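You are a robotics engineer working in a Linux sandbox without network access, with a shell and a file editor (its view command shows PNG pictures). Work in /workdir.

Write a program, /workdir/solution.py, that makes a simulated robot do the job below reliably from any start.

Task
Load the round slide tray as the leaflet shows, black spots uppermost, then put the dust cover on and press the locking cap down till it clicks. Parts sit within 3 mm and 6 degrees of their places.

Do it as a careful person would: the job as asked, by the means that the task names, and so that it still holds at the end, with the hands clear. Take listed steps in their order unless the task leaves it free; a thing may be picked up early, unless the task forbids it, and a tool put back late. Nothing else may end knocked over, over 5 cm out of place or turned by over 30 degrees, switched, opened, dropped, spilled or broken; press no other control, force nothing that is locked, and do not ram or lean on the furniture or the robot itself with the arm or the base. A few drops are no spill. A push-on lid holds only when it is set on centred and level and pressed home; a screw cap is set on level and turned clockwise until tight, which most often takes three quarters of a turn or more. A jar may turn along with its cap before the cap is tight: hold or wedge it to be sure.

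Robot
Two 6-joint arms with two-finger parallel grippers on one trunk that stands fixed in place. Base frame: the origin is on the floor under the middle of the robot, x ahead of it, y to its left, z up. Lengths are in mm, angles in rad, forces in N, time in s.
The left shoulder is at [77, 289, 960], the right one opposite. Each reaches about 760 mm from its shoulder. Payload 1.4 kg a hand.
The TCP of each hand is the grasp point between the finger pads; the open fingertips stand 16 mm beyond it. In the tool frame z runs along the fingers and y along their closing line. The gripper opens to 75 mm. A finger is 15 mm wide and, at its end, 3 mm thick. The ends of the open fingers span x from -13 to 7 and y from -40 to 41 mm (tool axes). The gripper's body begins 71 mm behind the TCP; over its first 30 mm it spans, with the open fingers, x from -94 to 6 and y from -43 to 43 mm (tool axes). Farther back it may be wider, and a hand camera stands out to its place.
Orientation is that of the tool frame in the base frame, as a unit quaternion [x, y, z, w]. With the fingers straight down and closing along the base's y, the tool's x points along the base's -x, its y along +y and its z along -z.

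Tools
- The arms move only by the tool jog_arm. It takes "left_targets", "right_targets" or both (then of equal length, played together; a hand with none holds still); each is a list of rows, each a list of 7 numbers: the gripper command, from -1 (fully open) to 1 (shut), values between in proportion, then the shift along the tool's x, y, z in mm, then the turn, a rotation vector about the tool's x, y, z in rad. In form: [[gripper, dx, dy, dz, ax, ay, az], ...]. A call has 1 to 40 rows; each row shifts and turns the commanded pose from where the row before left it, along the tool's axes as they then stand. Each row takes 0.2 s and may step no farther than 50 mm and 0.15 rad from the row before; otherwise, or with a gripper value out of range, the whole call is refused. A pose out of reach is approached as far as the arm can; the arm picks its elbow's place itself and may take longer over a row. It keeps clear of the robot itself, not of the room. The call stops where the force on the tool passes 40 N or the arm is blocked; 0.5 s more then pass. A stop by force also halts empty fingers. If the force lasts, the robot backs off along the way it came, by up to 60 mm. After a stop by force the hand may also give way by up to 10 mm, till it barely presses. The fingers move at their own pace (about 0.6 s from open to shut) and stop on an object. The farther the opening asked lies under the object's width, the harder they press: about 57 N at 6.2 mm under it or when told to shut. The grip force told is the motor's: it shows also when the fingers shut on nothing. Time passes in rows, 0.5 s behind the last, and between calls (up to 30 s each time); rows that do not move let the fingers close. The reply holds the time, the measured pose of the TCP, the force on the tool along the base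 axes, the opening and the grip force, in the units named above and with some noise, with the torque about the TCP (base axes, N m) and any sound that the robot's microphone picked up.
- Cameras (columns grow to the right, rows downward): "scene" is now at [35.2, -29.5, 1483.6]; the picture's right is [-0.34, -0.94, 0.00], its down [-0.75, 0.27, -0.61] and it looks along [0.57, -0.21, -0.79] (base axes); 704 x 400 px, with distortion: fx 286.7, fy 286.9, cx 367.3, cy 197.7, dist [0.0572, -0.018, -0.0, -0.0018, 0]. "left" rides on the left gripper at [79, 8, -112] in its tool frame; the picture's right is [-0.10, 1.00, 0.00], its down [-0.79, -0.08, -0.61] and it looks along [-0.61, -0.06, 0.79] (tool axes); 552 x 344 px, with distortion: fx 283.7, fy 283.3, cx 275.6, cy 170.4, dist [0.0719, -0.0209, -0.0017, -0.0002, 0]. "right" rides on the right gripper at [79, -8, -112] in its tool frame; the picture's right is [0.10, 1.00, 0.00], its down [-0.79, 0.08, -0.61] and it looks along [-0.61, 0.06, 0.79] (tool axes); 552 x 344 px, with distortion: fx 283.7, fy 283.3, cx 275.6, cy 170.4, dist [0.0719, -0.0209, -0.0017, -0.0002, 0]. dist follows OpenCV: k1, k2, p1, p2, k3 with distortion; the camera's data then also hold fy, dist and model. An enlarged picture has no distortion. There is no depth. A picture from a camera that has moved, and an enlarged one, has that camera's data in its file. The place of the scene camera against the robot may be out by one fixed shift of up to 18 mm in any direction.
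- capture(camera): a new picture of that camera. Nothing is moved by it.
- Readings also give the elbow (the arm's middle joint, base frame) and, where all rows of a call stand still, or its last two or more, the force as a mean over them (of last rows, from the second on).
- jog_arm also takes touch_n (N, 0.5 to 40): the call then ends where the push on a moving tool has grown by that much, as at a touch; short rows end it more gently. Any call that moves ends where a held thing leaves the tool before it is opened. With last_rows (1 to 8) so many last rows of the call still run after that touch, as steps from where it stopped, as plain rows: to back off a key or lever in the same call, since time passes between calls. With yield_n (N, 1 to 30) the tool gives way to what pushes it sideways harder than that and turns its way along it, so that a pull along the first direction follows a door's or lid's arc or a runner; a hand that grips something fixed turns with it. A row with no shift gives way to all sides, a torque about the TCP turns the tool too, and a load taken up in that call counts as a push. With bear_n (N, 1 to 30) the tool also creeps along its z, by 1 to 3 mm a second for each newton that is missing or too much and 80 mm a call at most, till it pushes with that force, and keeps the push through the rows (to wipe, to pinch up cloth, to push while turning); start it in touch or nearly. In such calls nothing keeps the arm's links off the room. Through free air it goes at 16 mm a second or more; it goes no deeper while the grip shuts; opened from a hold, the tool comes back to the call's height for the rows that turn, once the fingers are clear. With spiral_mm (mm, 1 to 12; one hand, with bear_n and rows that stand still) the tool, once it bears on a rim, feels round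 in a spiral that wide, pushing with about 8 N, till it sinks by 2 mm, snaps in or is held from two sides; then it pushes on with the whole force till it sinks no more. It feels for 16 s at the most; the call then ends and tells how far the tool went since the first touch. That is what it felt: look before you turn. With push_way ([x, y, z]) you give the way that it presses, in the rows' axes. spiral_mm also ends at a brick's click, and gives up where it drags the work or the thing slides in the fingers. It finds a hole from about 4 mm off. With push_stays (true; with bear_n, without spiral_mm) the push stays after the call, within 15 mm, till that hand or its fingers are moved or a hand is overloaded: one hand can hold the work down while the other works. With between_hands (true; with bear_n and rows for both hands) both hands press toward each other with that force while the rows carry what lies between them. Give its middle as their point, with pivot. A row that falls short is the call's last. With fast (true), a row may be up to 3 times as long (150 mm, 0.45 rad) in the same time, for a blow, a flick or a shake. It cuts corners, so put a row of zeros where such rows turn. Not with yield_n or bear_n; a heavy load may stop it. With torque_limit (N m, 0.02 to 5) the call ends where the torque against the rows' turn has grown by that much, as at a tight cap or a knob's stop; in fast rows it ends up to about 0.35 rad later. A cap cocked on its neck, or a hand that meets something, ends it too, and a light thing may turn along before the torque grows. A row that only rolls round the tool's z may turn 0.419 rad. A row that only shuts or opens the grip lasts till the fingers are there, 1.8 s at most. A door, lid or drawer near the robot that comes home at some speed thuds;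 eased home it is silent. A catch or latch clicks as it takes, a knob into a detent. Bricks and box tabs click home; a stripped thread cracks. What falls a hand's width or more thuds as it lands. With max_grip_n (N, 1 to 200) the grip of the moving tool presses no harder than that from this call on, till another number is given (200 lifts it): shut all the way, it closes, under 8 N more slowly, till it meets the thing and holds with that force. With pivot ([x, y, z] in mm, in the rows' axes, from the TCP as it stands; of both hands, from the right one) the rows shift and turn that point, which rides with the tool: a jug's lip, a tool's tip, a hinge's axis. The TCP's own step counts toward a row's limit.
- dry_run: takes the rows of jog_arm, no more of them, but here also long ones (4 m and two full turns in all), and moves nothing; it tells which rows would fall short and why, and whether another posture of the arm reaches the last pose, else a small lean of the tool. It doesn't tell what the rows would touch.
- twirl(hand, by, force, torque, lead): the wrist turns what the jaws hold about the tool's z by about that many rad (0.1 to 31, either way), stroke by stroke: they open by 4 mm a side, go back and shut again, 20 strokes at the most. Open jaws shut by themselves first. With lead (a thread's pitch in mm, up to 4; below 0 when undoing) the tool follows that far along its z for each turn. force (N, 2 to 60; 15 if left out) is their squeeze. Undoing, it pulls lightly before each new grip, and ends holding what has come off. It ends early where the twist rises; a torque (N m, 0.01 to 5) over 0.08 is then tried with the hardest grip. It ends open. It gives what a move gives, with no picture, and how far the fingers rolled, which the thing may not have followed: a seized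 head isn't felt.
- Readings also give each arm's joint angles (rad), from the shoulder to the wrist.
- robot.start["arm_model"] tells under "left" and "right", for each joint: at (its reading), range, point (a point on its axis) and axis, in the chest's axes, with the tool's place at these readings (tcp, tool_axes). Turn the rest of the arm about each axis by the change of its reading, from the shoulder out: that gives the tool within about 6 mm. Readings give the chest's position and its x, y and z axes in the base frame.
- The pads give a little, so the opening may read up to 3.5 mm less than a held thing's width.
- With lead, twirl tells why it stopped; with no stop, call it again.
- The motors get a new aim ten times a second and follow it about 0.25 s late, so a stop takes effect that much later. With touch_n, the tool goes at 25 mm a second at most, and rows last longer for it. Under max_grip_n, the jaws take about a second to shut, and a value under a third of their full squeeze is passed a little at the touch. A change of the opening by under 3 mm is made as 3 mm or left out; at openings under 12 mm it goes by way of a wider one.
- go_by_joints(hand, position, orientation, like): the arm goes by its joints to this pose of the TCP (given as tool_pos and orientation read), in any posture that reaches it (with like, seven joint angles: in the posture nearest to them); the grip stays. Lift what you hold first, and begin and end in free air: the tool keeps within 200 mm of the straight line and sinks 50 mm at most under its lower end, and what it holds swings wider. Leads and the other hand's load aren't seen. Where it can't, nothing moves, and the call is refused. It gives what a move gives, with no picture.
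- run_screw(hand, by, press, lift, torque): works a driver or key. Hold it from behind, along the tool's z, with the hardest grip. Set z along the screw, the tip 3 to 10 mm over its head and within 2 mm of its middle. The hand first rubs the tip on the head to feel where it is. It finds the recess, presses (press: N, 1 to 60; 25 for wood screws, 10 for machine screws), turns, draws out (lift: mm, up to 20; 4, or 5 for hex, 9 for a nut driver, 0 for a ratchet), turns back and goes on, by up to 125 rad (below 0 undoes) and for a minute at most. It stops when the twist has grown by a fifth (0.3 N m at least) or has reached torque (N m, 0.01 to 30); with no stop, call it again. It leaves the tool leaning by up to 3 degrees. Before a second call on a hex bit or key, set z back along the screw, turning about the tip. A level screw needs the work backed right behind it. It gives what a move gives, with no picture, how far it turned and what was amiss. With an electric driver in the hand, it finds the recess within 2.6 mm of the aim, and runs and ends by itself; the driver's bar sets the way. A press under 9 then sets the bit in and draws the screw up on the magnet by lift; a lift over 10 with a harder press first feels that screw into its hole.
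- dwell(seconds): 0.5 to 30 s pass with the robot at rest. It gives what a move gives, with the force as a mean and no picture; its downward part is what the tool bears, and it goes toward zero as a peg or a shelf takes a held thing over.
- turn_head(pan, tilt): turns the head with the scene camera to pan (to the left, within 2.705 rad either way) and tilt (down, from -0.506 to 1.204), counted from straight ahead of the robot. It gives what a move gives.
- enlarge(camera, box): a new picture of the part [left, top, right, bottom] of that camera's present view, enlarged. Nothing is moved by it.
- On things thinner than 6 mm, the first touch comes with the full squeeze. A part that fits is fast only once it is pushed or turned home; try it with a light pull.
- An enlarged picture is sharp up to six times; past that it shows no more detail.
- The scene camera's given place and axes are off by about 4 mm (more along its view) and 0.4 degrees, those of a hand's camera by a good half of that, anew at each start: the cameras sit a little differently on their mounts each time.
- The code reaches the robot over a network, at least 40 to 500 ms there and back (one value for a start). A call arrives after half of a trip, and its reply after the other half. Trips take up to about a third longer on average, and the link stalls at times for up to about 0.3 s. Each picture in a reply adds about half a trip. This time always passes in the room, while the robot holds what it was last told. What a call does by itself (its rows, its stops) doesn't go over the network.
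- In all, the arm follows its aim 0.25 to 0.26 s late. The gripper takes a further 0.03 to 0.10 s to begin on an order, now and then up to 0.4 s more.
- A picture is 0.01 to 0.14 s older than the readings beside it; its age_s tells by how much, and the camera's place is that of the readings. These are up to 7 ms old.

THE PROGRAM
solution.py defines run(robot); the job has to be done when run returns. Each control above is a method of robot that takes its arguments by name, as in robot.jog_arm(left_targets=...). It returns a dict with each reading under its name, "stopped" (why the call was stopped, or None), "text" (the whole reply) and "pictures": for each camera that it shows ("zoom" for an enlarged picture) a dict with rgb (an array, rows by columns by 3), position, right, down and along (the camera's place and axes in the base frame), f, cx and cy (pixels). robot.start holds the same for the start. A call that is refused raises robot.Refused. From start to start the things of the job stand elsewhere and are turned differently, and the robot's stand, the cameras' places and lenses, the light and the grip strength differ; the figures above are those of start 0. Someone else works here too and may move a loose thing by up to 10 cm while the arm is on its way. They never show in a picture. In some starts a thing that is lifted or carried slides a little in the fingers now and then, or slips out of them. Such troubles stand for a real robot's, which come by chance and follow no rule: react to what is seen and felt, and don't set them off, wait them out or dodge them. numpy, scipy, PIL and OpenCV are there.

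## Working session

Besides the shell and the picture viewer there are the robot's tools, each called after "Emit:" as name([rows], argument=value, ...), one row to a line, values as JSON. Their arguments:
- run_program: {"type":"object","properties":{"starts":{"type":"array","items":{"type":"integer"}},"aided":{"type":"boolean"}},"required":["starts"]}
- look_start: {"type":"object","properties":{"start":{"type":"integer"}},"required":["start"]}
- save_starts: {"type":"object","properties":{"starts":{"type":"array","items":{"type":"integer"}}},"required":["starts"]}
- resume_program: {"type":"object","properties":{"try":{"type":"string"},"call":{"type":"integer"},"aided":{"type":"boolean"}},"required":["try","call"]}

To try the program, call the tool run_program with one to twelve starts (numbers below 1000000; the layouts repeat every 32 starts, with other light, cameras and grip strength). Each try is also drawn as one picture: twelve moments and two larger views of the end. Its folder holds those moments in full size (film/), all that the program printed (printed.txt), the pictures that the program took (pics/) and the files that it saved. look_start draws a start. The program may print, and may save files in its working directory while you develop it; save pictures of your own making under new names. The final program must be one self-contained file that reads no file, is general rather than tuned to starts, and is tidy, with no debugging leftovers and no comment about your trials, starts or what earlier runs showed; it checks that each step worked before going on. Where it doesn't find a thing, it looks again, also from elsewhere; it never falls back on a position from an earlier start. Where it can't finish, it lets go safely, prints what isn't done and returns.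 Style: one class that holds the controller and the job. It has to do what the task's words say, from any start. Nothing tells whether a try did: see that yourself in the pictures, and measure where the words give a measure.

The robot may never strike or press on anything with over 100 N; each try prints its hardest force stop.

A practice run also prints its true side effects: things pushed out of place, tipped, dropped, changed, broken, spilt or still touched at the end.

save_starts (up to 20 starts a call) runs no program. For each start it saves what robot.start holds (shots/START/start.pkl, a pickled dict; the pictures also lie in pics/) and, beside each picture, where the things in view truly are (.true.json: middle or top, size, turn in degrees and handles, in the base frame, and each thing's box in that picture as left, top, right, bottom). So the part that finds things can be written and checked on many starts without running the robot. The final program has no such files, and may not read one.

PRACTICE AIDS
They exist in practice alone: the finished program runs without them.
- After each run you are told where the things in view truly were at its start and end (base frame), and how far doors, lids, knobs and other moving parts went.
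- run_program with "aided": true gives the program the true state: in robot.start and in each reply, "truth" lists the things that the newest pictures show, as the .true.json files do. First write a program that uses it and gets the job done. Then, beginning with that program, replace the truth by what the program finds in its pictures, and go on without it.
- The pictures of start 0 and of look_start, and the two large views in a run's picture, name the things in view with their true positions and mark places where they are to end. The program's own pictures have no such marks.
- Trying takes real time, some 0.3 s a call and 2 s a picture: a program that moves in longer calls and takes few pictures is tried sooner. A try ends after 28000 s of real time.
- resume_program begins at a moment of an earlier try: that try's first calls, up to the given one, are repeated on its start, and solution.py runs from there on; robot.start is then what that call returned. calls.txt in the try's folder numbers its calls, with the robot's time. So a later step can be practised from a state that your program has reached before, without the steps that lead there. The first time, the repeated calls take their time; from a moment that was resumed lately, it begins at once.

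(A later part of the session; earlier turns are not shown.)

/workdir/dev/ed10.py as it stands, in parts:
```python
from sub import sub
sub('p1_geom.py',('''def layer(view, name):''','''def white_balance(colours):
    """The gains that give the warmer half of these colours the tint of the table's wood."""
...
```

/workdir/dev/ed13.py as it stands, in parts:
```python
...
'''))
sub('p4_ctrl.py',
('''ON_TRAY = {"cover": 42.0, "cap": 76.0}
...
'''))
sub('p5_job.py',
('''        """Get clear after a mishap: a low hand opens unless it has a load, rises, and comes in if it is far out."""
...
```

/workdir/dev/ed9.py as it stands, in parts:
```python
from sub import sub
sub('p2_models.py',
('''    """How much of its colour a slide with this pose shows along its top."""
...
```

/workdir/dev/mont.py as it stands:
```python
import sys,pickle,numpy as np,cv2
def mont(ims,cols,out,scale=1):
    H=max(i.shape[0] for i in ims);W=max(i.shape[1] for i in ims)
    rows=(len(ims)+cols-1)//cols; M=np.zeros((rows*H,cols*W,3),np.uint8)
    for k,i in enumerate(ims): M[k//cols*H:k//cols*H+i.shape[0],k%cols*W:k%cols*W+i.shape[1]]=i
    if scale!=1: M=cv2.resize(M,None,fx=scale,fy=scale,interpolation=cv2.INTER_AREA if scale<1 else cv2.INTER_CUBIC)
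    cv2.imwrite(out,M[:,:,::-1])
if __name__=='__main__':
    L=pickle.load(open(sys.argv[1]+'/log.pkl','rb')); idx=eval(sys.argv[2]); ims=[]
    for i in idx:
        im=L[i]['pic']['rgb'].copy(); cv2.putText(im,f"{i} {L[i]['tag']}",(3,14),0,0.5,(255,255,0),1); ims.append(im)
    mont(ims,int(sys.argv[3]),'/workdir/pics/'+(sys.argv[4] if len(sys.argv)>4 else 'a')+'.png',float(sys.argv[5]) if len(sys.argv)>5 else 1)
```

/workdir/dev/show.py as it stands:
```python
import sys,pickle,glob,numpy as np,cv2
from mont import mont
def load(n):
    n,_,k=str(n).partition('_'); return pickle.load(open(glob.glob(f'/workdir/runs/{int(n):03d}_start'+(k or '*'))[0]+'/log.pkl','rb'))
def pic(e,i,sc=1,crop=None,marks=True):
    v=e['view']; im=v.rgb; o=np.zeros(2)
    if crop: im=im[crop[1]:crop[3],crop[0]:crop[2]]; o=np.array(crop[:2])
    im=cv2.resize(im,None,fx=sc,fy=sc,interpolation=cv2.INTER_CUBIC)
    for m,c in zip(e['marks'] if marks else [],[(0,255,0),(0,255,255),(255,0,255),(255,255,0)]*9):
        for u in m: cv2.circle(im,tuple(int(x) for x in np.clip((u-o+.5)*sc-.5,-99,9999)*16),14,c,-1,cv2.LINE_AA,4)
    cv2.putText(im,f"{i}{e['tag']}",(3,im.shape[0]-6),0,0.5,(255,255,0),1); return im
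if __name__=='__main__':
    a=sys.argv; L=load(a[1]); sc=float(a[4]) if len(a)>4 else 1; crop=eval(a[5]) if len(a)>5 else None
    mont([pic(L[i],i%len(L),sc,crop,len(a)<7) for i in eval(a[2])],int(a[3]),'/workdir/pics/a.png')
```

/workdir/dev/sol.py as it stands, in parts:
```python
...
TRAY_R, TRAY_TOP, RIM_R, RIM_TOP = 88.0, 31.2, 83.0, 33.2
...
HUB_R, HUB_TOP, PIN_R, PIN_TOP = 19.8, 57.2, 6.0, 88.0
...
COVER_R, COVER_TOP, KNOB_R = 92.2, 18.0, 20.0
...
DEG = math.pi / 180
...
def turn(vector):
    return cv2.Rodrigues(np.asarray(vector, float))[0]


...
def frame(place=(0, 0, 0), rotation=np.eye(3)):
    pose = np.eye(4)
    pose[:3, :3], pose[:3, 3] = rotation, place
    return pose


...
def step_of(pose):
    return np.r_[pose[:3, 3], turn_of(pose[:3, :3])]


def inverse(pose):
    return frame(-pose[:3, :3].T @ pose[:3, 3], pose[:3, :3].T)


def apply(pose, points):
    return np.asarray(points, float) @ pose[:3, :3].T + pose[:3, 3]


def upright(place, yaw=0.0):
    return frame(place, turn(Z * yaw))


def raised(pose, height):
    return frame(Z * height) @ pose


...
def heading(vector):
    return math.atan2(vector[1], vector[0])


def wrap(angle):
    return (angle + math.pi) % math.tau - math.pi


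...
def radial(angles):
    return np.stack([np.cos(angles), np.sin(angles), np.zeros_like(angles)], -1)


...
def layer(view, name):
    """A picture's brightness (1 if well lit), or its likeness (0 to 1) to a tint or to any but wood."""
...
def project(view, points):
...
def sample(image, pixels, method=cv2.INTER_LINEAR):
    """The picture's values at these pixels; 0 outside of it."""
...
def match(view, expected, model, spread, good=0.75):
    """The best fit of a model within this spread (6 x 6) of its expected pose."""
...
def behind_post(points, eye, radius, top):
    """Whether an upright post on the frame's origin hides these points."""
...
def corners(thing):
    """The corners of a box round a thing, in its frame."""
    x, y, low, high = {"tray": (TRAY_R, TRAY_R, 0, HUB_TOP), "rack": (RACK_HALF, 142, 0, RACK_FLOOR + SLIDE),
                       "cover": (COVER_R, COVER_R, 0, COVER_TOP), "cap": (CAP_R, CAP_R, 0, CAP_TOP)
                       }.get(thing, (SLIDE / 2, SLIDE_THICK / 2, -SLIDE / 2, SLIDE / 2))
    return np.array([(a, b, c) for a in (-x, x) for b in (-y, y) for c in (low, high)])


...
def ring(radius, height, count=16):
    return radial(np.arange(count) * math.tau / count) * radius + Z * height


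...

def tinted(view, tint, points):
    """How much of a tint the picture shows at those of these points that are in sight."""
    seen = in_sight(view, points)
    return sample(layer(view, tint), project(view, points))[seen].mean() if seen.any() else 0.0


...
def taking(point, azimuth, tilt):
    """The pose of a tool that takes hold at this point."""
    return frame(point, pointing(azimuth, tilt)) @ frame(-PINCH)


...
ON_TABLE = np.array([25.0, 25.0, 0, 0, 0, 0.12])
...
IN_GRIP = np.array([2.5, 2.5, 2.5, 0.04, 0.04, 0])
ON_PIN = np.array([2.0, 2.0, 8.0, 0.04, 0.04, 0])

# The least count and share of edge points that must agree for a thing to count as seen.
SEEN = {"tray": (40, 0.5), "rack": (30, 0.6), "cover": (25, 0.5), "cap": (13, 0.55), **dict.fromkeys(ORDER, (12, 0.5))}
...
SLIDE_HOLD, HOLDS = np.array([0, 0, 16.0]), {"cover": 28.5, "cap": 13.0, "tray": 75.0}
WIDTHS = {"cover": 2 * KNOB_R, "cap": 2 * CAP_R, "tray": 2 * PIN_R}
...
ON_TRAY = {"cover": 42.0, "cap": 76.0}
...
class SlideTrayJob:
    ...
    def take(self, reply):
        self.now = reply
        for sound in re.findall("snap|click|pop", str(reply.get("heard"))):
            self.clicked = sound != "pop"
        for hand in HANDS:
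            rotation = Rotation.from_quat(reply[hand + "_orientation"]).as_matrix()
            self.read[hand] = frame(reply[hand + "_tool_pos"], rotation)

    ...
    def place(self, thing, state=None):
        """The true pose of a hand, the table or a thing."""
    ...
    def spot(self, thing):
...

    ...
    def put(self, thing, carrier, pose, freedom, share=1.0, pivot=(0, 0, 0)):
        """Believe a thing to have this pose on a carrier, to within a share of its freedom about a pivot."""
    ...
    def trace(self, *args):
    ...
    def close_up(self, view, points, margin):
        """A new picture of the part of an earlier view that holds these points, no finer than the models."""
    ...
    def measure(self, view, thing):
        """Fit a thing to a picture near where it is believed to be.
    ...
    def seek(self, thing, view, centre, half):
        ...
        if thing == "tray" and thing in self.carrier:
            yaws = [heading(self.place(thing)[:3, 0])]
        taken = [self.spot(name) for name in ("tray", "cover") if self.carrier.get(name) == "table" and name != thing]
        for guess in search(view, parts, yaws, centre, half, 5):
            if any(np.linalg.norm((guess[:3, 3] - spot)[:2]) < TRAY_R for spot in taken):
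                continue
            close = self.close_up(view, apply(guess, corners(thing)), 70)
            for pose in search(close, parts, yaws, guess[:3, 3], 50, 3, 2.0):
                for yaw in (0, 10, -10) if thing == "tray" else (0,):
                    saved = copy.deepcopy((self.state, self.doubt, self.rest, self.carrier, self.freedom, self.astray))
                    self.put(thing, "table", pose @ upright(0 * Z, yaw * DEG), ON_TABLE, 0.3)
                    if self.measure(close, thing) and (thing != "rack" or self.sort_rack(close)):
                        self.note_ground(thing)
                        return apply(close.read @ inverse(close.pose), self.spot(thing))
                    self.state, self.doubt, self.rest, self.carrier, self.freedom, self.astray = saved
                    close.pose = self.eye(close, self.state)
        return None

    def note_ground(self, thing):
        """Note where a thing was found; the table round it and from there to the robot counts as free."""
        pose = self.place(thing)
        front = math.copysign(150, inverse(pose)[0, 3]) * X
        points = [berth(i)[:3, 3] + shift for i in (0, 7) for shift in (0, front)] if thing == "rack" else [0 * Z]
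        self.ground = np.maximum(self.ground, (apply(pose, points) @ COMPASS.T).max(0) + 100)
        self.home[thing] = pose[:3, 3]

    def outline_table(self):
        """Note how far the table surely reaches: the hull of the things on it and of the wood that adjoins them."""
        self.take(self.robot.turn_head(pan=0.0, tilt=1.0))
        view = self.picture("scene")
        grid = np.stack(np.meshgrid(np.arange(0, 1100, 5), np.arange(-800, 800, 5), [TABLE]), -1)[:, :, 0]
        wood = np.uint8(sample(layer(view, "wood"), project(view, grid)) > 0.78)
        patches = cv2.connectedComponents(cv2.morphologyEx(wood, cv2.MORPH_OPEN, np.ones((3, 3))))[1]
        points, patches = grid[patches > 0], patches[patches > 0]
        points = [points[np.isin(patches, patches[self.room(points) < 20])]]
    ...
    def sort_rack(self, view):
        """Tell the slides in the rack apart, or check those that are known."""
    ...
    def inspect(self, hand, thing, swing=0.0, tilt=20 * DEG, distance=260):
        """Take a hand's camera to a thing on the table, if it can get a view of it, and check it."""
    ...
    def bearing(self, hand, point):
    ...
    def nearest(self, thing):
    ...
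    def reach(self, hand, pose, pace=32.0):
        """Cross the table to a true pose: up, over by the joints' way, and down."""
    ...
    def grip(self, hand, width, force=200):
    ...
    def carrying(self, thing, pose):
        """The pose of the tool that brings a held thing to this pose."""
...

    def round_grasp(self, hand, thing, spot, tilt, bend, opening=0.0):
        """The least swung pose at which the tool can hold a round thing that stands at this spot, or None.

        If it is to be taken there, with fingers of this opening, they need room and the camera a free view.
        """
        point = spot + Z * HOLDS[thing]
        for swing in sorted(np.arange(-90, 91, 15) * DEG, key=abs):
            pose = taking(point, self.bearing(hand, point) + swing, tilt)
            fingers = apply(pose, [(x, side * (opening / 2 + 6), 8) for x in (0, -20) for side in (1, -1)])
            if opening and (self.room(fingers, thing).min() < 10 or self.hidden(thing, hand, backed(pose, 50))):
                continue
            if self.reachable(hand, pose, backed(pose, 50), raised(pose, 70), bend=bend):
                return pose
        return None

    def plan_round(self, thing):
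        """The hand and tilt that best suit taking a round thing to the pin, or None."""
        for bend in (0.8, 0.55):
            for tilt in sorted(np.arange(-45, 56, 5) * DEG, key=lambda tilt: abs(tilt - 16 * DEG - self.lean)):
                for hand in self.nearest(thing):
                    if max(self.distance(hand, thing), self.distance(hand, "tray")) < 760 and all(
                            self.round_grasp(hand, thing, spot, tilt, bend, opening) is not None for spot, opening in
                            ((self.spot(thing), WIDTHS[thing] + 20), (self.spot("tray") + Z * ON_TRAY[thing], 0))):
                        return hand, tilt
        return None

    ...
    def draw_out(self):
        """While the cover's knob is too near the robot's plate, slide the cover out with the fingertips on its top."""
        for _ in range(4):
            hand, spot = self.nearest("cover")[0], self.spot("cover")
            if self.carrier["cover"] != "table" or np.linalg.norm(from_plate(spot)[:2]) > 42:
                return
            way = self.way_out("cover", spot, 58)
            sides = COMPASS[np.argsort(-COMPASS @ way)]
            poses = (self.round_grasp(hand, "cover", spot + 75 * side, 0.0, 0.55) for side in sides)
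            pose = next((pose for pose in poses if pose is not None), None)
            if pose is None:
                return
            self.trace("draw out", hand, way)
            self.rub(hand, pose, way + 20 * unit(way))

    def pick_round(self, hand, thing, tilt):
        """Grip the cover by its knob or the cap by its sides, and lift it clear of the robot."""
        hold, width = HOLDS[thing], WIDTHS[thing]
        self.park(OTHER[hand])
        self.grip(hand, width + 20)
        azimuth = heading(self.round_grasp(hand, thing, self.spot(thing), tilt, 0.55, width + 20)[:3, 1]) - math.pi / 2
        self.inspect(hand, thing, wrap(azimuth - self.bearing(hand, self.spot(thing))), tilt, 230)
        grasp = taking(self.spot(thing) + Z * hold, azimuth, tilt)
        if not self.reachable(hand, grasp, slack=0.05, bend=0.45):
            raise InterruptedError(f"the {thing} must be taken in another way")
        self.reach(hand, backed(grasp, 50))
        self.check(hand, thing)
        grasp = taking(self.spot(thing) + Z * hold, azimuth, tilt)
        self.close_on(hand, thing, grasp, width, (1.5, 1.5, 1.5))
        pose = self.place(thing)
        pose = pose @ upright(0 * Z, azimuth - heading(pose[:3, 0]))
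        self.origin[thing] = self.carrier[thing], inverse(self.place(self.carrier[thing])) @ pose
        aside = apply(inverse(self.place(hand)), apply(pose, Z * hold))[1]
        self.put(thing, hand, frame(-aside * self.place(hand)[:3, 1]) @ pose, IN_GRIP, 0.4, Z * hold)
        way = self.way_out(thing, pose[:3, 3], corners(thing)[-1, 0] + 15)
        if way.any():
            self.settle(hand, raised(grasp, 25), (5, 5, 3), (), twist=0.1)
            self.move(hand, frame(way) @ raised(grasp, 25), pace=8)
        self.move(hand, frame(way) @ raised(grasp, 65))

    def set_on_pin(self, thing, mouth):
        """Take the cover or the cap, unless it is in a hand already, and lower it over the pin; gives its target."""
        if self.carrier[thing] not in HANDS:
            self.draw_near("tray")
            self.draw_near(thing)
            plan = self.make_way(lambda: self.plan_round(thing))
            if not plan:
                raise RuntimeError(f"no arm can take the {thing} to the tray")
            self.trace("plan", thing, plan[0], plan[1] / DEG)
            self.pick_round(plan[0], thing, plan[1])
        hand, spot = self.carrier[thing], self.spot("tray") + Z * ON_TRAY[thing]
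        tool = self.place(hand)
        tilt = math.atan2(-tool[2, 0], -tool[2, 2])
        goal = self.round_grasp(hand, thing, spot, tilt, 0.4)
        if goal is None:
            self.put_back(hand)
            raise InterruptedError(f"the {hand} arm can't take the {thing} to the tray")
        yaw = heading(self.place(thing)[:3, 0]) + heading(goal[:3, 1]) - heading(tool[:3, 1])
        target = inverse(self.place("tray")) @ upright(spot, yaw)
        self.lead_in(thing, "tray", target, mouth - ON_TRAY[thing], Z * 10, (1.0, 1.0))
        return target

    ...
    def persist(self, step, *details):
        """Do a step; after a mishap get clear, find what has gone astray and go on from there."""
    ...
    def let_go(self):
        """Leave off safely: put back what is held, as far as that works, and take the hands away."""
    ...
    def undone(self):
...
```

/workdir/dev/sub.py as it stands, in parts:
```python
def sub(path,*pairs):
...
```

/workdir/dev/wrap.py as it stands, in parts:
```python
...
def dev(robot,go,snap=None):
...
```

```bash
cd /workdir/dev; for f in p1_geom p2_models p4_ctrl p5_job; do cp $f.py $f.bak13; done; cat sub.py; cat > ed14.py <<'EOF'
from sub import sub
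sub('p1_geom.py',
('''def raised(pose, height):''','''def unturned(pose):
    """A round thing's pose with its lean, but without its turn about its own axis."""
    hinge = np.cross(Z, pose[:3, 2])
    return frame(pose[:3, 3], turn(hinge / np.sinc(math.atan2(np.linalg.norm(hinge), pose[2, 2]) / math.pi)))


def raised(pose, height):'''))
sub('p2_models.py',
('''def tinted(view, tint, points):''','''def leaning_covers(view, tray):
    """The poses, best first, at which the cover may lean on the tray: over its pin, or with one edge on the table."""
    disc = np.vstack([ring(radius, COVER_TOP / 2, radius // 3) for radius in (25, 55, 83)])
    eye, likeness = apply(inverse(tray), view.pose[:3, 3]), layer(view, "clear") - layer(view, "wood")
    found = []
    for tilt in np.arange(8, 33, 6) * DEG:
        poses, scores = [], []
        for distance, side in itertools.product(range(10, 181, 10), ring(1, 0, 36)):
            on_pin = PIN_TOP - COVER_TOP - distance * math.tan(tilt) if distance < COVER_R else 0
            pose = frame(distance * side + Z * max(on_pin, COVER_R * math.sin(tilt)), turn(tilt * np.cross(Z, side)))
            rays = apply(pose, disc) - eye
            ground = eye - rays * eye[2] / rays[:, 2:]
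            beside = ground[~behind_post(ground, eye, TRAY_R + 2, RIM_TOP + 10)]
            poses.append(tray @ pose)
            scores.append(sample(likeness, project(view, apply(tray, beside))).sum())
        found.append((max(scores), poses[np.argmax(scores)]))
    return [pose for _, pose in sorted(found, key=lambda trial: -trial[0])]


def tinted(view, tint, points):'''))
sub('p4_ctrl.py',
('''ON_PIN = np.array([2.0, 2.0, 8.0, 0.04, 0.04, 0])
''','''ON_PIN = np.array([2.0, 2.0, 8.0, 0.04, 0.04, 0])
ASKEW = np.array([12.0, 12.0, 8.0, 0.12, 0.12, 0])
'''),
('''                for yaw in (0, 10, -10) if thing == "tray" else (0,):
                    saved = copy.deepcopy((self.state, self.doubt, self.rest, self.carrier, self.freedom, self.astray))
                    self.put(thing, "table", pose @ upright(0 * Z, yaw * DEG), ON_TABLE, 0.3)
                    if self.measure(close, thing) and (thing != "rack" or self.sort_rack(close)):
                        self.note_ground(thing)
                        return apply(close.read @ inverse(close.pose), self.spot(thing))
                    self.state, self.doubt, self.rest, self.carrier, self.freedom, self.astray = saved
                    close.pose = self.eye(close, self.state)
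        return None
''','''                for yaw in (0, 10, -10) if thing == "tray" else (0,):
                    if self.confirm(close, thing, "table", pose @ upright(0 * Z, yaw * DEG), ON_TABLE, 0.3):
                        self.note_ground(thing)
                        return apply(close.read @ inverse(close.pose), self.spot(thing))
        return self.seek_leaning(view) if thing == "cover" and thing in self.origin else None

    def seek_leaning(self, view):
        """Look for a dropped cover that leans on the tray; gives its place, or None."""
        tray = self.place("tray")
        guesses = leaning_covers(self.close_up(view, apply(tray, corners("tray")), 190), tray)
        close = self.close_up(view, apply(guesses[0], corners("cover")), 40)
        fits = [match(close, guess, cover_edges, np.diag((ASKEW + 1e-3) ** 2)) for guess in guesses]
        self.trace("leaning", [(fit.agree, round(fit.share, 2), round(math.acos(fit.pose[2, 2]) / DEG)) for fit in fits])
        best = max(fits, key=lambda fit: fit.agree * fit.share)
        return self.spot("cover") if self.confirm(close, "cover", "tray", best.pose, ASKEW, 1.0) else None

    def confirm(self, view, thing, *belief):
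        """Take up a belief about a thing, given as for put, only if a picture bears it out."""
        saved = copy.deepcopy((self.state, self.doubt, self.rest, self.carrier, self.freedom, self.astray))
        self.put(thing, *belief)
        if self.measure(view, thing) and (thing != "rack" or self.sort_rack(view)):
            return True
        self.state, self.doubt, self.rest, self.carrier, self.freedom, self.astray = saved
        view.pose = self.eye(view, self.state)
        return False
'''))
sub('p5_job.py',
('''    def round_grasp(self, hand, thing, spot, tilt, bend, opening=0.0):
        """The least swung pose at which the tool can hold a round thing that stands at this spot, or None.

        If it is to be taken there, with fingers of this opening, they need room and the camera a free view.
        """
        point = spot + Z * HOLDS[thing]
        for swing in sorted(np.arange(-90, 91, 15) * DEG, key=abs):
            pose = taking(point, self.bearing(hand, point) + swing, tilt)
''','''    def round_grasp(self, hand, thing, place, tilt, bend, opening=0.0):
        """The least swung pose at which the tool can hold a round thing that has this place, or None.

        If it is to be taken there, with fingers of this opening, they need room and the camera a free view.
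        """
        for swing in sorted(np.arange(-90, 91, 15) * DEG, key=abs):
            pose = unturned(place) @ taking(Z * HOLDS[thing], self.bearing(hand, place[:3, 3]) + swing, tilt)
'''),
('''        for bend in (0.8, 0.55):
            for tilt in sorted(np.arange(-45, 56, 5) * DEG, key=lambda tilt: abs(tilt - 16 * DEG - self.lean)):
                for hand in self.nearest(thing):
                    if max(self.distance(hand, thing), self.distance(hand, "tray")) < 760 and all(
                            self.round_grasp(hand, thing, spot, tilt, bend, opening) is not None for spot, opening in
                            ((self.spot(thing), WIDTHS[thing] + 20), (self.spot("tray") + Z * ON_TRAY[thing], 0))):
''','''        ends = (self.place(thing), WIDTHS[thing] + 20), (raised(self.place("tray"), ON_TRAY[thing]), 0)
        for bend in (0.8, 0.55):
            for tilt in sorted(np.arange(-45, 56, 5) * DEG, key=lambda tilt: abs(tilt - 16 * DEG - self.lean)):
                for hand in self.nearest(thing):
                    grasps = (self.round_grasp(hand, thing, place, tilt, bend, opening) for place, opening in ends)
                    near = max(self.distance(hand, thing), self.distance(hand, "tray")) < 760
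                    if near and all(grasp is not None for grasp in grasps):
'''),
('''self.round_grasp(hand, "cover", spot + 75 * side, 0.0, 0.55)''','''self.round_grasp(hand, "cover", frame(spot + 75 * side), 0.0, 0.55)'''),
('''        azimuth = heading(self.round_grasp(hand, thing, self.spot(thing), tilt, 0.55, width + 20)[:3, 1]) - math.pi / 2
        self.inspect(hand, thing, wrap(azimuth - self.bearing(hand, self.spot(thing))), tilt, 230)
        grasp = taking(self.spot(thing) + Z * hold, azimuth, tilt)
''','''        pose = unturned(self.place(thing))
        local = inverse(pose) @ self.round_grasp(hand, thing, pose, tilt, 0.55, width + 20)
        azimuth = heading(local[:3, 1]) - math.pi / 2
        self.inspect(hand, thing, wrap(azimuth - self.bearing(hand, self.spot(thing))), tilt, 230)
        grasp = unturned(self.place(thing)) @ local
'''),
('''        grasp = taking(self.spot(thing) + Z * hold, azimuth, tilt)
        self.close_on(hand, thing, grasp, width, (1.5, 1.5, 1.5))
        pose = self.place(thing)
        pose = pose @ upright(0 * Z, azimuth - heading(pose[:3, 0]))
''','''        grasp = unturned(self.place(thing)) @ local
        self.close_on(hand, thing, grasp, width, (1.5, 1.5, 1.5))
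        pose = unturned(self.place(thing)) @ upright(0 * Z, azimuth)
'''),
('''        hand, spot = self.carrier[thing], self.spot("tray") + Z * ON_TRAY[thing]
        tool = self.place(hand)
        tilt = math.atan2(-tool[2, 0], -tool[2, 2])
        goal = self.round_grasp(hand, thing, spot, tilt, 0.4)
''','''        hand, spot = self.carrier[thing], self.spot("tray") + Z * ON_TRAY[thing]
        local = inverse(self.place(thing)) @ self.place(hand)
        goal = self.round_grasp(hand, thing, frame(spot), math.atan2(-local[2, 0], -local[2, 2]), 0.4)
'''),
('''        yaw = heading(self.place(thing)[:3, 0]) + heading(goal[:3, 1]) - heading(tool[:3, 1])
        target = inverse(self.place("tray")) @ upright(spot, yaw)
''','''        target = inverse(self.place("tray")) @ upright(spot, heading(goal[:3, 1]) - heading(local[:3, 1]))
'''))
EOF
python3 ed14.py && sh build.sh && python3 -c "
from sol import *
p=frame([1,2,3],turn([.2,.1,0])@turn(Z*1.3)); print(np.round(step_of(unturned(p)),4), np.round(step_of(unturned(upright(Z,2.0))),4))"
cat > drop.py <<'EOF'
from wrap import *
def truth(j,tag):
    t=j.robot.truth.get('dust cover'); tr=j.robot.truth.get('round slide tray')
    p=j.place('cover')
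    j.trace('TRUTH',tag,'true',t and t.get('middle'),'tray',tr and tr.get('middle'),'est',apply(p,Z*17),'tilt',math.acos(min(1,p[2,2]))/DEG,j.carrier['cover'])
def drops(j,cases):
    """lets go of the cover at chosen offsets from the pin, then lets the program get it back"""
    real=j.lead_in; todo=list(cases); pick=j.pick_round
    def lead_in(thing,base,target,mouth,point,within):
        if thing!='cover' or not todo: return real(thing,base,target,mouth,point,within)
        d,a,h=todo.pop(0); hand=j.carrier[thing]
        j.reach(hand,j.carrying(thing,frame(d*radial(np.array(a*DEG))+Z*h)@j.place(base)@target))
        j.trace('DROP',d,a,h)
        j.jaws[hand]=50; j.take(j.robot.jog_arm(**{hand+'_targets':[[1-50/37.5,0,0,0,0,0,0]]*3}))
        j.take(j.robot.dwell(seconds=1))
        j.grip(hand,0)
    def pick_round(hand,thing,tilt):
        truth(j,'before pick'); return pick(hand,thing,tilt)
    close_on=j.close_on
    def close(hand,thing,*a):
        truth(j,'at grasp'); return close_on(hand,thing,*a)
    j.lead_in,j.pick_round,j.close_on=lead_in,pick_round,close
    snap=j.snap
    j.snap=lambda: copy.deepcopy({k:v for k,v in j.__dict__.items() if k not in('log','robot','now','lens','jog','lead_in','pick_round','close_on','snap')})
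    j.persist(j.fit_cover); j.persist(j.lock_cap); print(j.undone()); j.let_go()
EOF
cat > ../solution.py <<'EOF'
import sys; sys.path.insert(0,'/workdir/dev')
from drop import *
def run(robot): dev(robot,lambda j: drops(j,[(110,-90,75),(150,-60,75),(60,-100,70),(100,100,75)]),'/workdir/runs/083_start917987/snap_347_cover.pkl')
EOF
ls /workdir/runs/08[23]_*/snap_*_cover.pkl
```

```text
def sub(path,*pairs):
    path='/workdir/dev/'+path; s=open(path).read()
    for a,b in pairs:
        assert s.count(a)==1,(path,s.count(a),a)
        s=s.replace(a,b)
    open(path,'w').write(s)
[1.  2.  3.  0.2 0.1 0. ] [0. 0. 1. 0. 0. 0.]
/workdir/runs/082_start136053/snap_319_cover.pkl
/workdir/runs/082_start141865/snap_309_cover.pkl
/workdir/runs/082_start148732/snap_309_cover.pkl
/workdir/runs/082_start170532/snap_329_cover.pkl
/workdir/runs/082_start469659/snap_303_cover.pkl
/workdir/runs/082_start5075/snap_311_cover.pkl
/workdir/runs/082_start650642/snap_353_cover.pkl
/workdir/runs/082_start651146/snap_334_cover.pkl
/workdir/runs/082_start78626/snap_286_cover.pkl
/workdir/runs/082_start802124/snap_335_cover.pkl
/workdir/runs/082_start839064/snap_291_cover.pkl
/workdir/runs/082_start916936/snap_288_cover.pkl
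/workdir/runs/083_start177117/snap_325_cover.pkl
/workdir/runs/083_start177765/snap_329_cover.pkl
/workdir/runs/083_start211758/snap_310_cover.pkl
/workdir/runs/083_start211758/snap_332_cover.pkl
/workdir/runs/083_start222833/snap_316_cover.pkl
/workdir/runs/083_start229135/snap_290_cover.pkl
/workdir/runs/083_start306529/snap_310_cover.pkl
/workdir/runs/083_start332071/snap_301_cover.pkl
/workdir/runs/083_start568608/snap_306_cover.pkl
/workdir/runs/083_start814381/snap_324_cover.pkl
/workdir/runs/083_start917987/snap_347_cover.pkl
/workdir/runs/083_start921887/snap_334_cover.pkl
```

Emit:
resume_program(try="083_start917987", call=347, aided=true)

```text
start 917987: the program ran to its end; ended at 949 s after 172 calls; force stops 0; side effects: none; picture: runs/089_start917987/film.png
truly, at the start (base frame, mm): round slide tray middle [466.0, -107.0, 784.0], turned 4.0 degrees; blue slide middle [512.0, 143.0, 771.0], turned -89.0 degrees; yellow slide middle [510.0, 251.0, 771.0], turned -89.0 degrees; red slide middle [514.0, 71.0, 771.0], turned -89.0 degrees; white slide middle [508.0, 323.0, 771.0], turned -89.0 degrees; green slide middle [511.0, 215.0, 771.0], turned -89.0 degrees; orange slide middle [513.0, 107.0, 771.0], turned -89.0 degrees; purple slide middle [509.0, 287.0, 771.0], turned -89.0 degrees; pink slide middle [512.0, 179.0, 771.0], turned -89.0 degrees; dust cover middle [447.0, -388.0, 757.0], turned 17.0 degrees; locking cap middle [320.0, -184.0, 750.0], turned -154.0 degrees; black divider middle [395.0, 630.0, 756.0], turned -90.0 degrees; front cover middle [485.0, 630.0, 756.0], turned -90.0 degrees; slide sorter middle [511.0, 197.0, 751.0], turned -89.0 degrees; ribbed board middle [485.0, 715.0, 747.0], turned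 -90.0 degrees; yellow ticket pad middle [398.0, 800.0, 758.0], turned -90.0 degrees
truly, at the end (base frame, mm): round slide tray middle [372.0, -79.0, 784.0], turned 47.0 degrees; blue slide middle [414.0, -117.0, 771.0], turned 47.0 degrees; yellow slide middle [389.0, -133.0, 771.0], turned 17.0 degrees; red slide middle [360.0, -134.0, 771.0], turned -13.0 degrees; white slide middle [334.0, -121.0, 771.0], turned -43.0 degrees; green slide middle [318.0, -96.0, 771.0], turned -73.0 degrees; orange slide middle [317.0, -67.0, 771.0], turned -103.0 degrees; purple slide middle [331.0, -41.0, 771.0], turned -133.0 degrees; pink slide middle [355.0, -25.0, 771.0], turned -163.0 degrees; dust cover middle [372.0, -80.0, 799.0], turned 98.0 degrees; locking cap middle [372.0, -79.0, 827.0], turned -177.0 degrees; black divider middle [395.0, 630.0, 756.0], turned -90.0 degrees; front cover middle [485.0, 630.0, 756.0], turned -90.0 degrees
```

```bash
cd /workdir/runs/089_start917987; grep -v "settle\|surprise\|MARK" trace.txt | grep -v "^#.*share=0.[0-3]" | cut -c1-190 | head -110
```

```text
[347] t=666.3 plan cover right 15.0
[347] t=666.3 TRUTH before pick true None tray None est [ 440.4 -384.   756. ] tilt 0.0 table
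#0 right cover n=58 share=1.00 [-2.2 -6.6 -0.3] [-0.4  0.  -2.8]
#1 right cover n=56 share=1.00 [ 0.1 -0.2 -0.3] [-0.5  0.1 -2.5]
[353] t=681.8 TRUTH at grasp true None tray None est [ 440.3 -385.9  756.1] tilt 0.0 table
[357] t=688.1 gripped cover 39.8
[358] t=689.1 gripped cover 39.8
[360] t=695.4 DROP 110 -90 75
[363] t=700.2 MISHAP the cover slipped out of the right hand
Mishap: the cover slipped out of the right hand.
[366] t=700.2 find cover
[376] t=708.0 leaning [(92, np.float64(0.98), 19), (91, np.float64(0.97), 19), (91, np.float64(0.97), 19), (92, np.float64(0.97), 19), (74, np.float64(0.78), 18)]
#12 scene cover n=91 share=0.97 [ 1.2 -0.2 -1.5] [-0.  0.  0.]
[376] t=708.0 plan cover right 15.0
[376] t=708.0 TRUTH before pick true None tray None est [ 363.9 -189.1  787.5] tilt 18.63 tray
#13 right cover n=50 share=0.94 [ 2.8 -1.2 -2.9] [-0.5 -0.7 -0. ]
#14 right cover n=53 share=0.95 [ 0.  -0.5 -0.2] [-0.5 -0.1 -0. ]
[381] t=723.3 TRUTH at grasp true None tray None est [ 365.  -190.2  784.4] tilt 18.24 tray
[385] t=729.6 gripped cover 41.1
[386] t=730.7 gripped cover 41.1
[388] t=735.9 DROP 150 -60 75
[391] t=740.9 MISHAP the cover slipped out of the right hand
Mishap: the cover slipped out of the right hand.
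[394] t=740.9 find cover
#19 scene tray n=184 share=0.84 [ 0.1 -0.1  0.2] [-0.  -0.   0.1]
[403] t=748.6 leaning [(92, np.float64(0.97), 18), (91, np.float64(0.96), 18), (91, np.float64(0.96), 18), (91, np.float64(0.96), 18), (92, np.float64(0.97), 18)]
#24 scene cover n=91 share=0.96 [ 1.   0.1 -1. ] [-0.  0.  0.]
[403] t=748.6 plan cover right 30.0
[403] t=748.6 TRUTH before pick true None tray None est [ 428.7 -194.1  785.5] tilt 18.21 tray
#25 right cover n=60 share=0.94 [ 1.1 -1.1 -3.2] [-0.4 -0.2 -0. ]
#26 right cover n=53 share=0.90 [ 1.4 -0.1 -0.7] [-0.2 -0.5 -0. ]
[408] t=763.4 TRUTH at grasp true None tray None est [ 429.6 -194.6  782.2] tilt 17.92 tray
[412] t=769.7 gripped cover 39.0
[413] t=770.8 gripped cover 39.0
[415] t=776.1 DROP 60 -100 70
[418] t=781.1 MISHAP the cover slipped out of the right hand
Mishap: the cover slipped out of the right hand.
[421] t=781.1 find cover
#31 scene tray n=177 share=0.81 [ 0.1 -0.1 -0.1] [-0.  0.  0.]
[429] t=788.8 leaning [(89, np.float64(0.94), 25), (89, np.float64(0.94), 25), (89, np.float64(0.94), 25), (88, np.float64(0.93), 25), (88, np.float64(0.93), 25)]
#35 scene cover n=89 share=0.94 [ 0.5 -0.1 -0.7] [-0. -0.  0.]
[429] t=788.8 plan cover right 5.0
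[429] t=788.8 TRUTH before pick true None tray None est [ 347.6 -149.8  796.5] tilt 25.34 tray
#36 right cover n=52 share=0.85 [ 1.2 -0.7 -2.5] [ 0.2 -0.2 -0.1]
#37 right cover n=53 share=0.98 [ 0.5 -1.1 -0.8] [-0.1 -0.4 -0. ]
[434] t=803.5 TRUTH at grasp true None tray None est [ 348.3 -150.2  793.8] tilt 25.28 tray
[438] t=809.9 gripped cover 39.3
[439] t=810.9 gripped cover 39.3
[441] t=816.7 DROP 100 100 75
[444] t=821.6 MISHAP the cover slipped out of the right hand
Mishap: the cover slipped out of the right hand.
[447] t=821.6 find cover
#42 scene tray n=167 share=0.77 [-0.  -0.2  0.1] [-0.  -0.  -0.1]
[457] t=830.2 leaning [(91, np.float64(0.96), 20), (89, np.float64(0.95), 20), (90, np.float64(0.96), 20), (91, np.float64(0.95), 20), (89, np.float64(0.94), 20)]
#48 scene cover n=90 share=0.95 [ 0.1  0.5 -0.7] [ 0.  0. -0.]
[457] t=830.2 plan cover left 40.0
[457] t=830.2 TRUTH before pick true None tray None est [352.1  29.1 787.8] tilt 19.53 tray
#49 left cover n=58 share=0.94 [-1.3  1.5 -2.1] [0.1 0.4 0. ]
#50 left cover n=37 share=0.54 [0.5 0.5 0. ] [0.1 0.3 0. ]
[462] t=845.9 TRUTH at grasp true None tray None est [352.9  29.5 785.8] tilt 19.33 tray
[466] t=852.4 gripped cover 39.8
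[467] t=853.5 gripped cover 39.8
#51 left tray n=41 share=0.71 [ 0.9 -0.6 -0.3] [-0.2  0.2 -1.9]
#51 left cover n=32 share=0.52 [ 2.2  0.2 -0. ] [0.2 0.2 0. ]
#52 right tray n=84 share=0.73 [-0.9 -0.4 -1.1] [-0.1  0.   1.8]
#52 right cover n=70 share=0.90 [ 2.1 -1.1 -1.6] [ 0.1 -0.1  0. ]
#53 left tray n=66 share=0.80 [-0.3  0.1 -0.2] [-0.2  0.2  0.8]
#53 left cover n=34 share=0.56 [0.  0.1 0.2] [0. 0. 0.]
[480] t=877.2 entered 13 [0. 0.] [ 0.8 -0.4 -1.2]
#54 left tray n=80 share=0.82 [0.1 0.2 0.5] [-0.1  0.1  0.9]
[482] t=878.7 down [ 0.7 -0.2  0.2]
#55 left tray n=90 share=0.85 [-0.1  0.7  0.5] [-0.1  0.1  0.5]
#55 left cover n=66 share=1.00 [ 0.3 -0.1  0.4] [-0.1  0.3  0. ]
#56 right tray n=87 share=0.75 [ 0.   0.4 -0. ] [-0.   0.   0.2]
#56 right cover n=71 share=0.99 [ 0.8 -0.9  0. ] [ 0.1 -0.3 -0. ]
[486] t=882.9 released cover [ 0.8 -0.3 -0.  -0.1  0.1 -0. ]
[486] t=882.9 plan cap right 40.0
[486] t=882.9 TRUTH before pick true None tray None est [364.3 -76.6 797.9] tilt 0.16 tray
#57 right cap n=45 share=0.87 [-1.4 -2.5  0.2] [ 0.  -0.1  0. ]
#58 right cap n=45 share=0.87 [-0.6  0.8  1.2] [ 0.  -0.1 -0. ]
[492] t=897.4 TRUTH at grasp true None tray None est [364.3 -76.5 798.1] tilt 0.16 tray
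[496] t=904.1 gripped cap 24.2
[497] t=905.4 gripped cap 24.2
#59 right tray n=43 share=0.73 [-0.8  0.4 -0.3] [ 0.   0.  -0.2]
#59 right cap n=41 share=0.79 [ 0.7 -0.3  0.3] [-0.4 -0.8  0. ]
#60 left tray n=149 share=0.87 [-0.   0.6 -0.1] [-0.1 -0.  -0.1]
#60 left cap n=32 share=1.00 [ 1.7  0.2 -0.2] [0.3 0.  0. ]
#61 right tray n=42 share=0.68 [-0.5  0.4  0.4] [ 0.2 -0.1 -4.4]
#61 right cap n=42 share=0.81 [ 0.6  0.  -0.5] [-0.8 -0.9  0. ]
[508] t=926.7 entered 13 [0. 0.] [0.9 0.2 8.4]
[509] t=928.8 entered 3 [0. 0.] [-1.2 -0.5  3.1]
[511] t=930.2 out of sight tray
[511] t=930.2 down [0.7 0.7 0.9]
   TEXT 512 heard: snap
[512] t=932.2 press 12 [-6.7, -5.5, 14.1] [-0.1 -0.5 -1.4]
#63 right tray n=39 share=0.60 [-0.3 -0.1 -0.2] [ 0.1 -0.  -3.1]
#63 right cap n=42 share=0.81 [ 0.7  0.1 -1.1] [ 0.2  0.6 -0. ]
#64 left tray n=144 share=0.80 [ 0.3 -0.3 -0.2] [-0.1 -0.   4.2]
#64 left cap n=52 share=1.00 [-0.1  0.   0.3] [ 0.1 -0.   0. ]
[517] t=937.5 released cap [-0.1 -0.  -0.6  0.1  0.3  0. ]
[]
left off [ 0.6 -0.3  0.6  2.9  2.1 -4.6] gain% [-0.4  0.2 -0.1 -0.  -0.2  0. ] foot [ 0.8 -1.7  0.9] mount [ 0.  -2.6 -2.2] [ 0.2 -0.  -0.1]
right off [ 0.3  0.3  0.3  2.6  0.3 -3.2] gain% [-0.5 -0.   0.2  0.7 -0.  -0.4] foot [ 4.1  3.2 -0.3] mount [ 0.1 -0.7 -5.1] [-0.2 -0.2 -0.2]
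scene [ -4.5 -12.4   4.1] table [-0.7]
cpu 12.445372301999999 clock 949.0 calls 519 pics 65
```

```bash
cd /workdir; cat > solution.py <<'EOF'
import sys; sys.path.insert(0,'/workdir/dev')
from drop import *
def run(robot): dev(robot,lambda j: drops(j,[(175,-90,70),(120,0,70),(35,-80,55),(16,60,50),(110,180,70),(70,10,60),(8,-90,50)]),'/workdir/runs/082_start78626/snap_286_cover.pkl')
EOF
cat > dev/ds.sh <<'EOF'
grep -h "DROP\|MISHAP\|leaning\|plan c\|at grasp\|released\|Gave\|Error\|STOPPED\|TEXT\|^\[\]\|^\['\|drag\|draw" /workdir/runs/$(printf %03d $1)_*/trace.txt | sed 's/np.float64//g; s/true None tray None//' | cut -c1-150
EOF
```

```text
(no output)
```

Emit:
resume_program(try="082_start78626", call=286)

```text
start 78626: the program ran to its end; ended at 692 s after 217 calls; force stops 0; side effects: none; picture: runs/090_start78626/film.png
truly, at the start (base frame, mm): round slide tray middle [512.0, -29.0, 784.0], turned -136.0 degrees; blue slide middle [524.0, 234.0, 771.0], turned -110.0 degrees; yellow slide middle [560.0, 335.0, 771.0], turned -110.0 degrees; red slide middle [499.0, 166.0, 771.0], turned -110.0 degrees; white slide middle [585.0, 403.0, 771.0], turned -110.0 degrees; green slide middle [548.0, 302.0, 771.0], turned -110.0 degrees; orange slide middle [511.0, 200.0, 771.0], turned -110.0 degrees; purple slide middle [573.0, 369.0, 771.0], turned -110.0 degrees; pink slide middle [536.0, 268.0, 771.0], turned -110.0 degrees; dust cover middle [553.0, -307.0, 757.0], turned -74.0 degrees; locking cap middle [397.0, -245.0, 750.0], turned 12.0 degrees; black divider middle [445.0, 730.0, 756.0], turned -90.0 degrees; front cover middle [535.0, 730.0, 756.0], turned -90.0 degrees; slide sorter middle [542.0, 285.0, 751.0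], turned -110.0 degrees
truly, at the end (base frame, mm): round slide tray middle [511.0, -32.0, 784.0], turned 53.0 degrees; blue slide middle [556.0, -66.0, 771.0], turned 53.0 degrees; yellow slide middle [533.0, -84.0, 771.0], turned 23.0 degrees; red slide middle [504.0, -88.0, 771.0], turned -7.0 degrees; white slide middle [476.0, -77.0, 771.0], turned -37.0 degrees; green slide middle [459.0, -53.0, 771.0], turned -67.0 degrees; orange slide middle [455.0, -25.0, 771.0], turned -97.0 degrees; purple slide middle [466.0, 2.0, 771.0], turned -127.0 degrees; pink slide middle [489.0, 20.0, 771.0], turned -157.0 degrees; dust cover middle [510.0, -42.0, 827.0], turned -32.0 degrees; locking cap middle [397.0, -245.0, 750.0], turned 12.0 degrees; type leaflet middle [786.0, -225.0, 873.0], turned 90.0 degrees; slide sorter middle [542.0, 284.0, 751.0], turned -110.0 degrees; slide leaflet middle [812.0, 234.0, 873.0], turned -82.0 degrees
^^^^^^^^^^^^^^^^
  File "/workdir/dev/drop.py", line 25, in drops
    j.persist(j.fit_cover); j.persist(j.lock_cap); print(j.undone()); j.let_go()
    ~~~~~~~~~^^^^^^^^^^^^^
  File "/workdir/dev/sol.py", line 1902, in persist
    raise RuntimeError("too many mishaps")
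RuntimeError: too many mishaps
```

```bash
sh /workdir/dev/ds.sh 90
```

```text
[286] t=454.1 plan cover right 20.0
[292] t=466.8 TRUTH at grasp  est [ 543.4 -311.4  755.8] tilt 0.0 table
[299] t=477.9 DROP 175 -90 70
[302] t=482.2 MISHAP the cover slipped out of the right hand
[315] t=488.1 leaning [(95, (0.99), 11), (95, (0.99), 11), (16, (0.35), 35), (94, (1.0), 11), (93, (0.99), 11)]
[315] t=488.1 plan cover right 20.0
[320] t=499.7 TRUTH at grasp  est [ 502.2 -212.4  772.3] tilt 10.64 tray
[326] t=507.7 MISHAP a pose is out of the right arm's reach
[331] t=512.8 DROP 35 -80 55
[334] t=516.9 MISHAP the cover slipped out of the right hand
[348] t=526.6 leaning [(13, (0.14), 37), (12, (0.13), 37), (39, (0.93), 23), (39, (0.98), 24), (38, (0.95), 25)]
[348] t=526.6 plan cover right 20.0
[353] t=538.9 TRUTH at grasp  est [ 515.  -113.   795.3] tilt 23.42 tray
[361] t=551.0 DROP 16 60 50
[364] t=555.0 MISHAP the cover slipped out of the right hand
[378] t=564.8 leaning [(14, (0.15), 39), (14, (0.15), 37), (45, (1.0), 26), (44, (0.98), 26), (43, (0.93), 26)]
[378] t=564.8 plan cover left 40.0
[383] t=577.2 MISHAP the cover is not where it was
[395] t=589.0 plan cover left 25.0
[400] t=598.5 TRUTH at grasp  est [530.2  37.2 793.2] tilt 25.62 tray
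[407] t=609.5 DROP 110 180 70
[410] t=613.5 MISHAP the cover slipped out of the left hand
[423] t=620.5 leaning [(15, (0.16), 38), (0, 0.0, 8), (15, (0.16), 38), (0, 0.0, 14), (0, 0.0, 20)]
[432] t=625.6 leaning [(16, (0.17), 44), (0, 0.0, 8), (13, (0.14), 34), (0, 0.0, 14), (0, 0.0, 20)]
[441] t=631.2 leaning [(11, (0.11), 33), (13, (0.14), 35), (0, 0.0, 8), (0, 0.0, 14), (0, 0.0, 20)]
[450] t=636.3 leaning [(16, (0.17), 42), (0, 0.0, 8), (15, (0.16), 37), (0, 0.0, 14), (0, 0.0, 20)]
[459] t=641.6 leaning [(19, (0.2), 44), (0, 0.0, 8), (14, (0.15), 33), (0, 0.0, 14), (0, 0.0, 20)]
[468] t=647.1 leaning [(11, (0.12), 32), (13, (0.14), 33), (0, 0.0, 8), (0, 0.0, 14), (0, 0.0, 20)]
[477] t=655.4 leaning [(57, (0.9), 19), (57, (0.9), 19), (58, (0.91), 19), (0, 0.0, 35), (58, (0.91), 19)]
[477] t=655.4 plan cover right 20.0
[483] t=673.2 TRUTH at grasp  est [383.7 -31.6 783.4] tilt 19.19 tray
[489] t=681.1 MISHAP a pose is out of the right arm's reach
[494] t=687.0 DROP 8 -90 50
[497] t=691.0 MISHAP the cover slipped out of the right hand
    raise RuntimeError("too many mishaps")
RuntimeError: too many mishaps
```

```bash
cd /workdir/dev; python3 - <<'EOF'
from show import *
L=load('90')
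for i,e in enumerate(L):
    v=e['view']; print(i,e['tag'].strip(),round(v.f[0]),round(e['now']['clock']),end=' | ')
EOF
grep -n "^#.*scene\|^#.*share=0.[0-5]" /workdir/runs/090_*/trace.txt | cut -c1-60 | tr '\n' ';' | cut -c1-2500
```

```text
0 r cover 284 465 | 1 r cover 284 467 | 2 l 284 482 | 3 r 284 482 | 4 s 257 482 | 5 s 257 488 | 6 s cover cover 1150 488 | 7 s cover cover cover 1425 488 | 8 s cover cover cover 1389 488 | 9 s cover cover cover 1350 488 | 10 s cover cover cover 1425 488 | 11 s 550 488 | 12 s cover 1125 488 | 13 r cover 284 498 | 14 r cover 284 500 | 15 l 284 508 | 16 r 284 508 | 17 s 257 508 | 18 l 284 517 | 19 r 284 517 | 20 s 257 517 | 21 s 257 527 | 22 s tray cover 1066 527 | 23 s cover cover cover 1368 527 | 24 s cover cover cover 1079 527 | 25 s cover cover cover 1350 527 | 26 s 550 527 | 27 s cover 1540 527 | 28 r cover 284 536 | 29 r cover 284 539 | 30 l 284 555 | 31 r 284 555 | 32 s 257 555 | 33 s 257 565 | 34 s tray cover 1066 565 | 35 s cover cover cover 1125 565 | 36 s cover cover cover 1091 565 | 37 s cover cover cover 1357 565 | 38 s 550 565 | 39 s cover 1540 565 | 40 l cover 284 574 | 41 l cover 284 577 | 42 l 284 577 | 43 r 284 577 | 44 s 257 577 | 45 s 257 587 | 46 s tray 922 587 | 47 s 257 589 | 48 s tray cover 1066 589 | 49 l cover 284 596 | 50 l cover 284 598 | 51 l 284 614 | 52 r 284 614 | 53 s 257 614 | 54 s 257 620 | 55 s tray cover 1066 620 | 56 s cover cover cover 1035 620 | 57 s cover cover cover 1370 620 | 58 s cover cover cover 1046 620 | 59 s cover cover cover 1067 620 | 60 s 550 620 | 61 s cover 1540 620 | 62 s 257 626 | 63 s tray cover 1149 626 | 64 s cover cover cover 854 626 | 65 s cover cover cover 1119 626 | 66 s cover cover cover 847 626 | 67 s cover cover cover 908 626 | 68 s 580 626 | 69 s cover 1555 626 | 70 s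 257 631 | 71 s tray cover 1045 631 | 72 s cover cover cover 841 631 | 73 s cover cover cover 1050 631 | 74 s cover cover cover 923 631 | 75 s cover cover cover 855 631 | 76 s 550 631 | 77 s cover 1557 631 | 78 s 257 636 | 79 s tray cover 1066 636 | 80 s cover cover cover 1025 636 | 81 s cover cover cover 1425 636 | 82 s cover cover cover 1399 636 | 83 s cover cover cover 1447 636 | 84 s 553 636 | 85 s cover 1532 636 | 86 s 257 642 | 87 s tray cover 1163 642 | 88 s cover cover cover 854 642 | 89 s cover cover cover 1234 642 | 90 s cover cover cover 1132 642 | 91 s cover cover cover 1109 642 | 92 s 580 642 | 93 s cover 1532 642 | 94 s 257 647 | 95 s tray cover 1045 647 | 96 s cover cover cover 842 647 | 97 s cover cover cover 1014 647 | 98 s cover cover cover 707 647 | 99 s cover cover cover 1072 647 | 100 s 550 647 | 101 s cover 1557 647 | 102 l 284 655 | 103 l tray cover 528 655 | 104 l cover cover cover 284 655 | 105 l cover cover cover 536 655 | 106 l cover cover cover 517 655 | 107 l cover cover cover 453 655 | 108 l 284 655 | 109 l cover 438 655 | 110 r cover 284 671 | 111 r cover 284 673 | 112 l 284 681 | 113 r 284 681 | 114 s 257 681 | 115 l 284 691 | 116 r 284 691 | 117 s 257 691 | 118 l 284 691 | 119 r 284 691 | 120 s 257 691 | 17:#6 scene cover n=24 share=0.25 [ 0.3 -1.9 -0. ] [ 0.1 -0.;18:#6 scene cover n=27 share=0.28 [-49.  -54.9   0. ] [-0. -;19:#7 scene cover n=14 share=0.15 [16.   0.9 -0. ] [0. 0. 0.;20:#7 scene cover n=13 share=0.14 [51.8  3.   0.1] [-0.   0.;21:#7 scene cover n=13 share=0.14 [13.3 56.8 -0.2] [0.1 0.1 ;22:#8 scene cover n=10 share=0.10 [  0.2 -45.2   0.1] [ 0.  ;23:#8 scene cover n=12 share=0.13 [ 50.9 -13.7   0.2] [-0. -;24:#8 scene cover n=11 share=0.12 [ 14.8 -49.7   0.1] [-0.  ;25:#9 scene cover n=13 share=0.14 [50.8  3.7  0.3] [-0.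  -0.;26:#9 scene cover n=13 share=0.14 [52.6 59.4  0.2] [-0.  -0.;27:#9 scene cover n=7 share=0.07 [70.4 29.6  0.2] [-0.  -0. ;28:#10 scene cover n=13 share=0.14 [15.7  0.9 -0.1] [0. 0. 0;29:#10 scene cover n=14 share=0.15 [51.4  3.   0.1] [-0.  0.;30:#10 scene cover n=11 share=0.12 [-0.8  0.1 -0. ] [-0.  0.;32:#12 scene cover n=95 share=0.99 [-0.5 -0.   0.6] [ 0. -0.;53:#22 scene tray n=172 share=0.87 [ 0.2 -0.5 -0.1] [-0.1  0;54:#22 scene cover n=0 share=0.00 [0.1 0.1 0. ] [-0.1 -0.1  ;55:#23 scene cover n=10 share=0.11 [ 4.9  2.3 -0. ] [-0.  0.;56:#23 scene cover n=13 share=0.14 [34.5  2.2  0.1] [-0. -0.;57:#23 scene cover n=12 share=0.13 [ 4.2 55.  -0.1] [0.  0. ;58:#24 scene cover n=19 share=0.24 [67.3 13.1  0.1] [ 0. -0.;59:#24 scene cover n=20 share=0.25 [61.3 -4.8  0. ] [-0.  0.;60:#24 scene cover n=20 share=0.21 [24.5 44.7 -0. ] [-0.  0.;61:#25 scene cover n=13 share=0.14 [51.6  2.4  0.2] [-0. -0.;62:#25 scene cover n=7 share=0.07 [49.1  4.3  0.1] [ 0. -0. ;63:#25 scene cover n=8 share=0.08 [49.4 30.4  0.1] [ 0.  -0.;65:#27 scene cover n=37 share=0.93 [ 5.7  1.  -4.5] [-0.4 -0;83:#34 scene tray n=167 share=0.85 [-0.  -0.3 -0.1] [ 0.  -0;84:#34 scene cover n=0 share=0.00 [0. 0. 0.] [0. 0. 0.];85:#35 scene cover n=14 share=0.15 [31.4 11.9  0. ] [-0.  0.;86:#35 scene cover n=13 share=0.14 [13.6  9.6  0.1] [-0. -0.;87:#35 scene cover n=16 share=0.17 [ 27.  -54.7   0.1] [-0. ;88:#36 scene cover n=16 share=0.22 [66.1 -5.6  0.1] [-0. -0.;89:#36 scene cover n=18 share=0.19 [ 34.2 -47.6   0.1] [-0. ;90:#36 scene cover n=15 share=0.16 [ 70.1 -55.4   0.1] [-0. ;91:#37 scene cover n=11 share=0.12 [ 3.2 -4.2  0. ] [ 0.  0.;92:#37 scene cover n=13 share=0.14 [  1.9 -58.    0. ] [ 0. ;93:#37 scene cover n=13 share=0.14 [ 12.5 -50.6   0.1] [-0. ;95:#39 scene cover n=45 share=1.00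 [-0.1 -0.1  0.1] [-0. -0.;99:#40 left cover n=36 share=0.59 [-0.1  1.4 -1.6] [-0.1  0.;100:#41 left cover n=31 share=0.46 [-0.1  0.4 -1.2] [0.1 0.1;105:
```

```bash
cd /workdir/dev; python3 show.py 90 "[26,27,38,41,60,61,108,120]" 4 0.6
```

```text
(no output)
```

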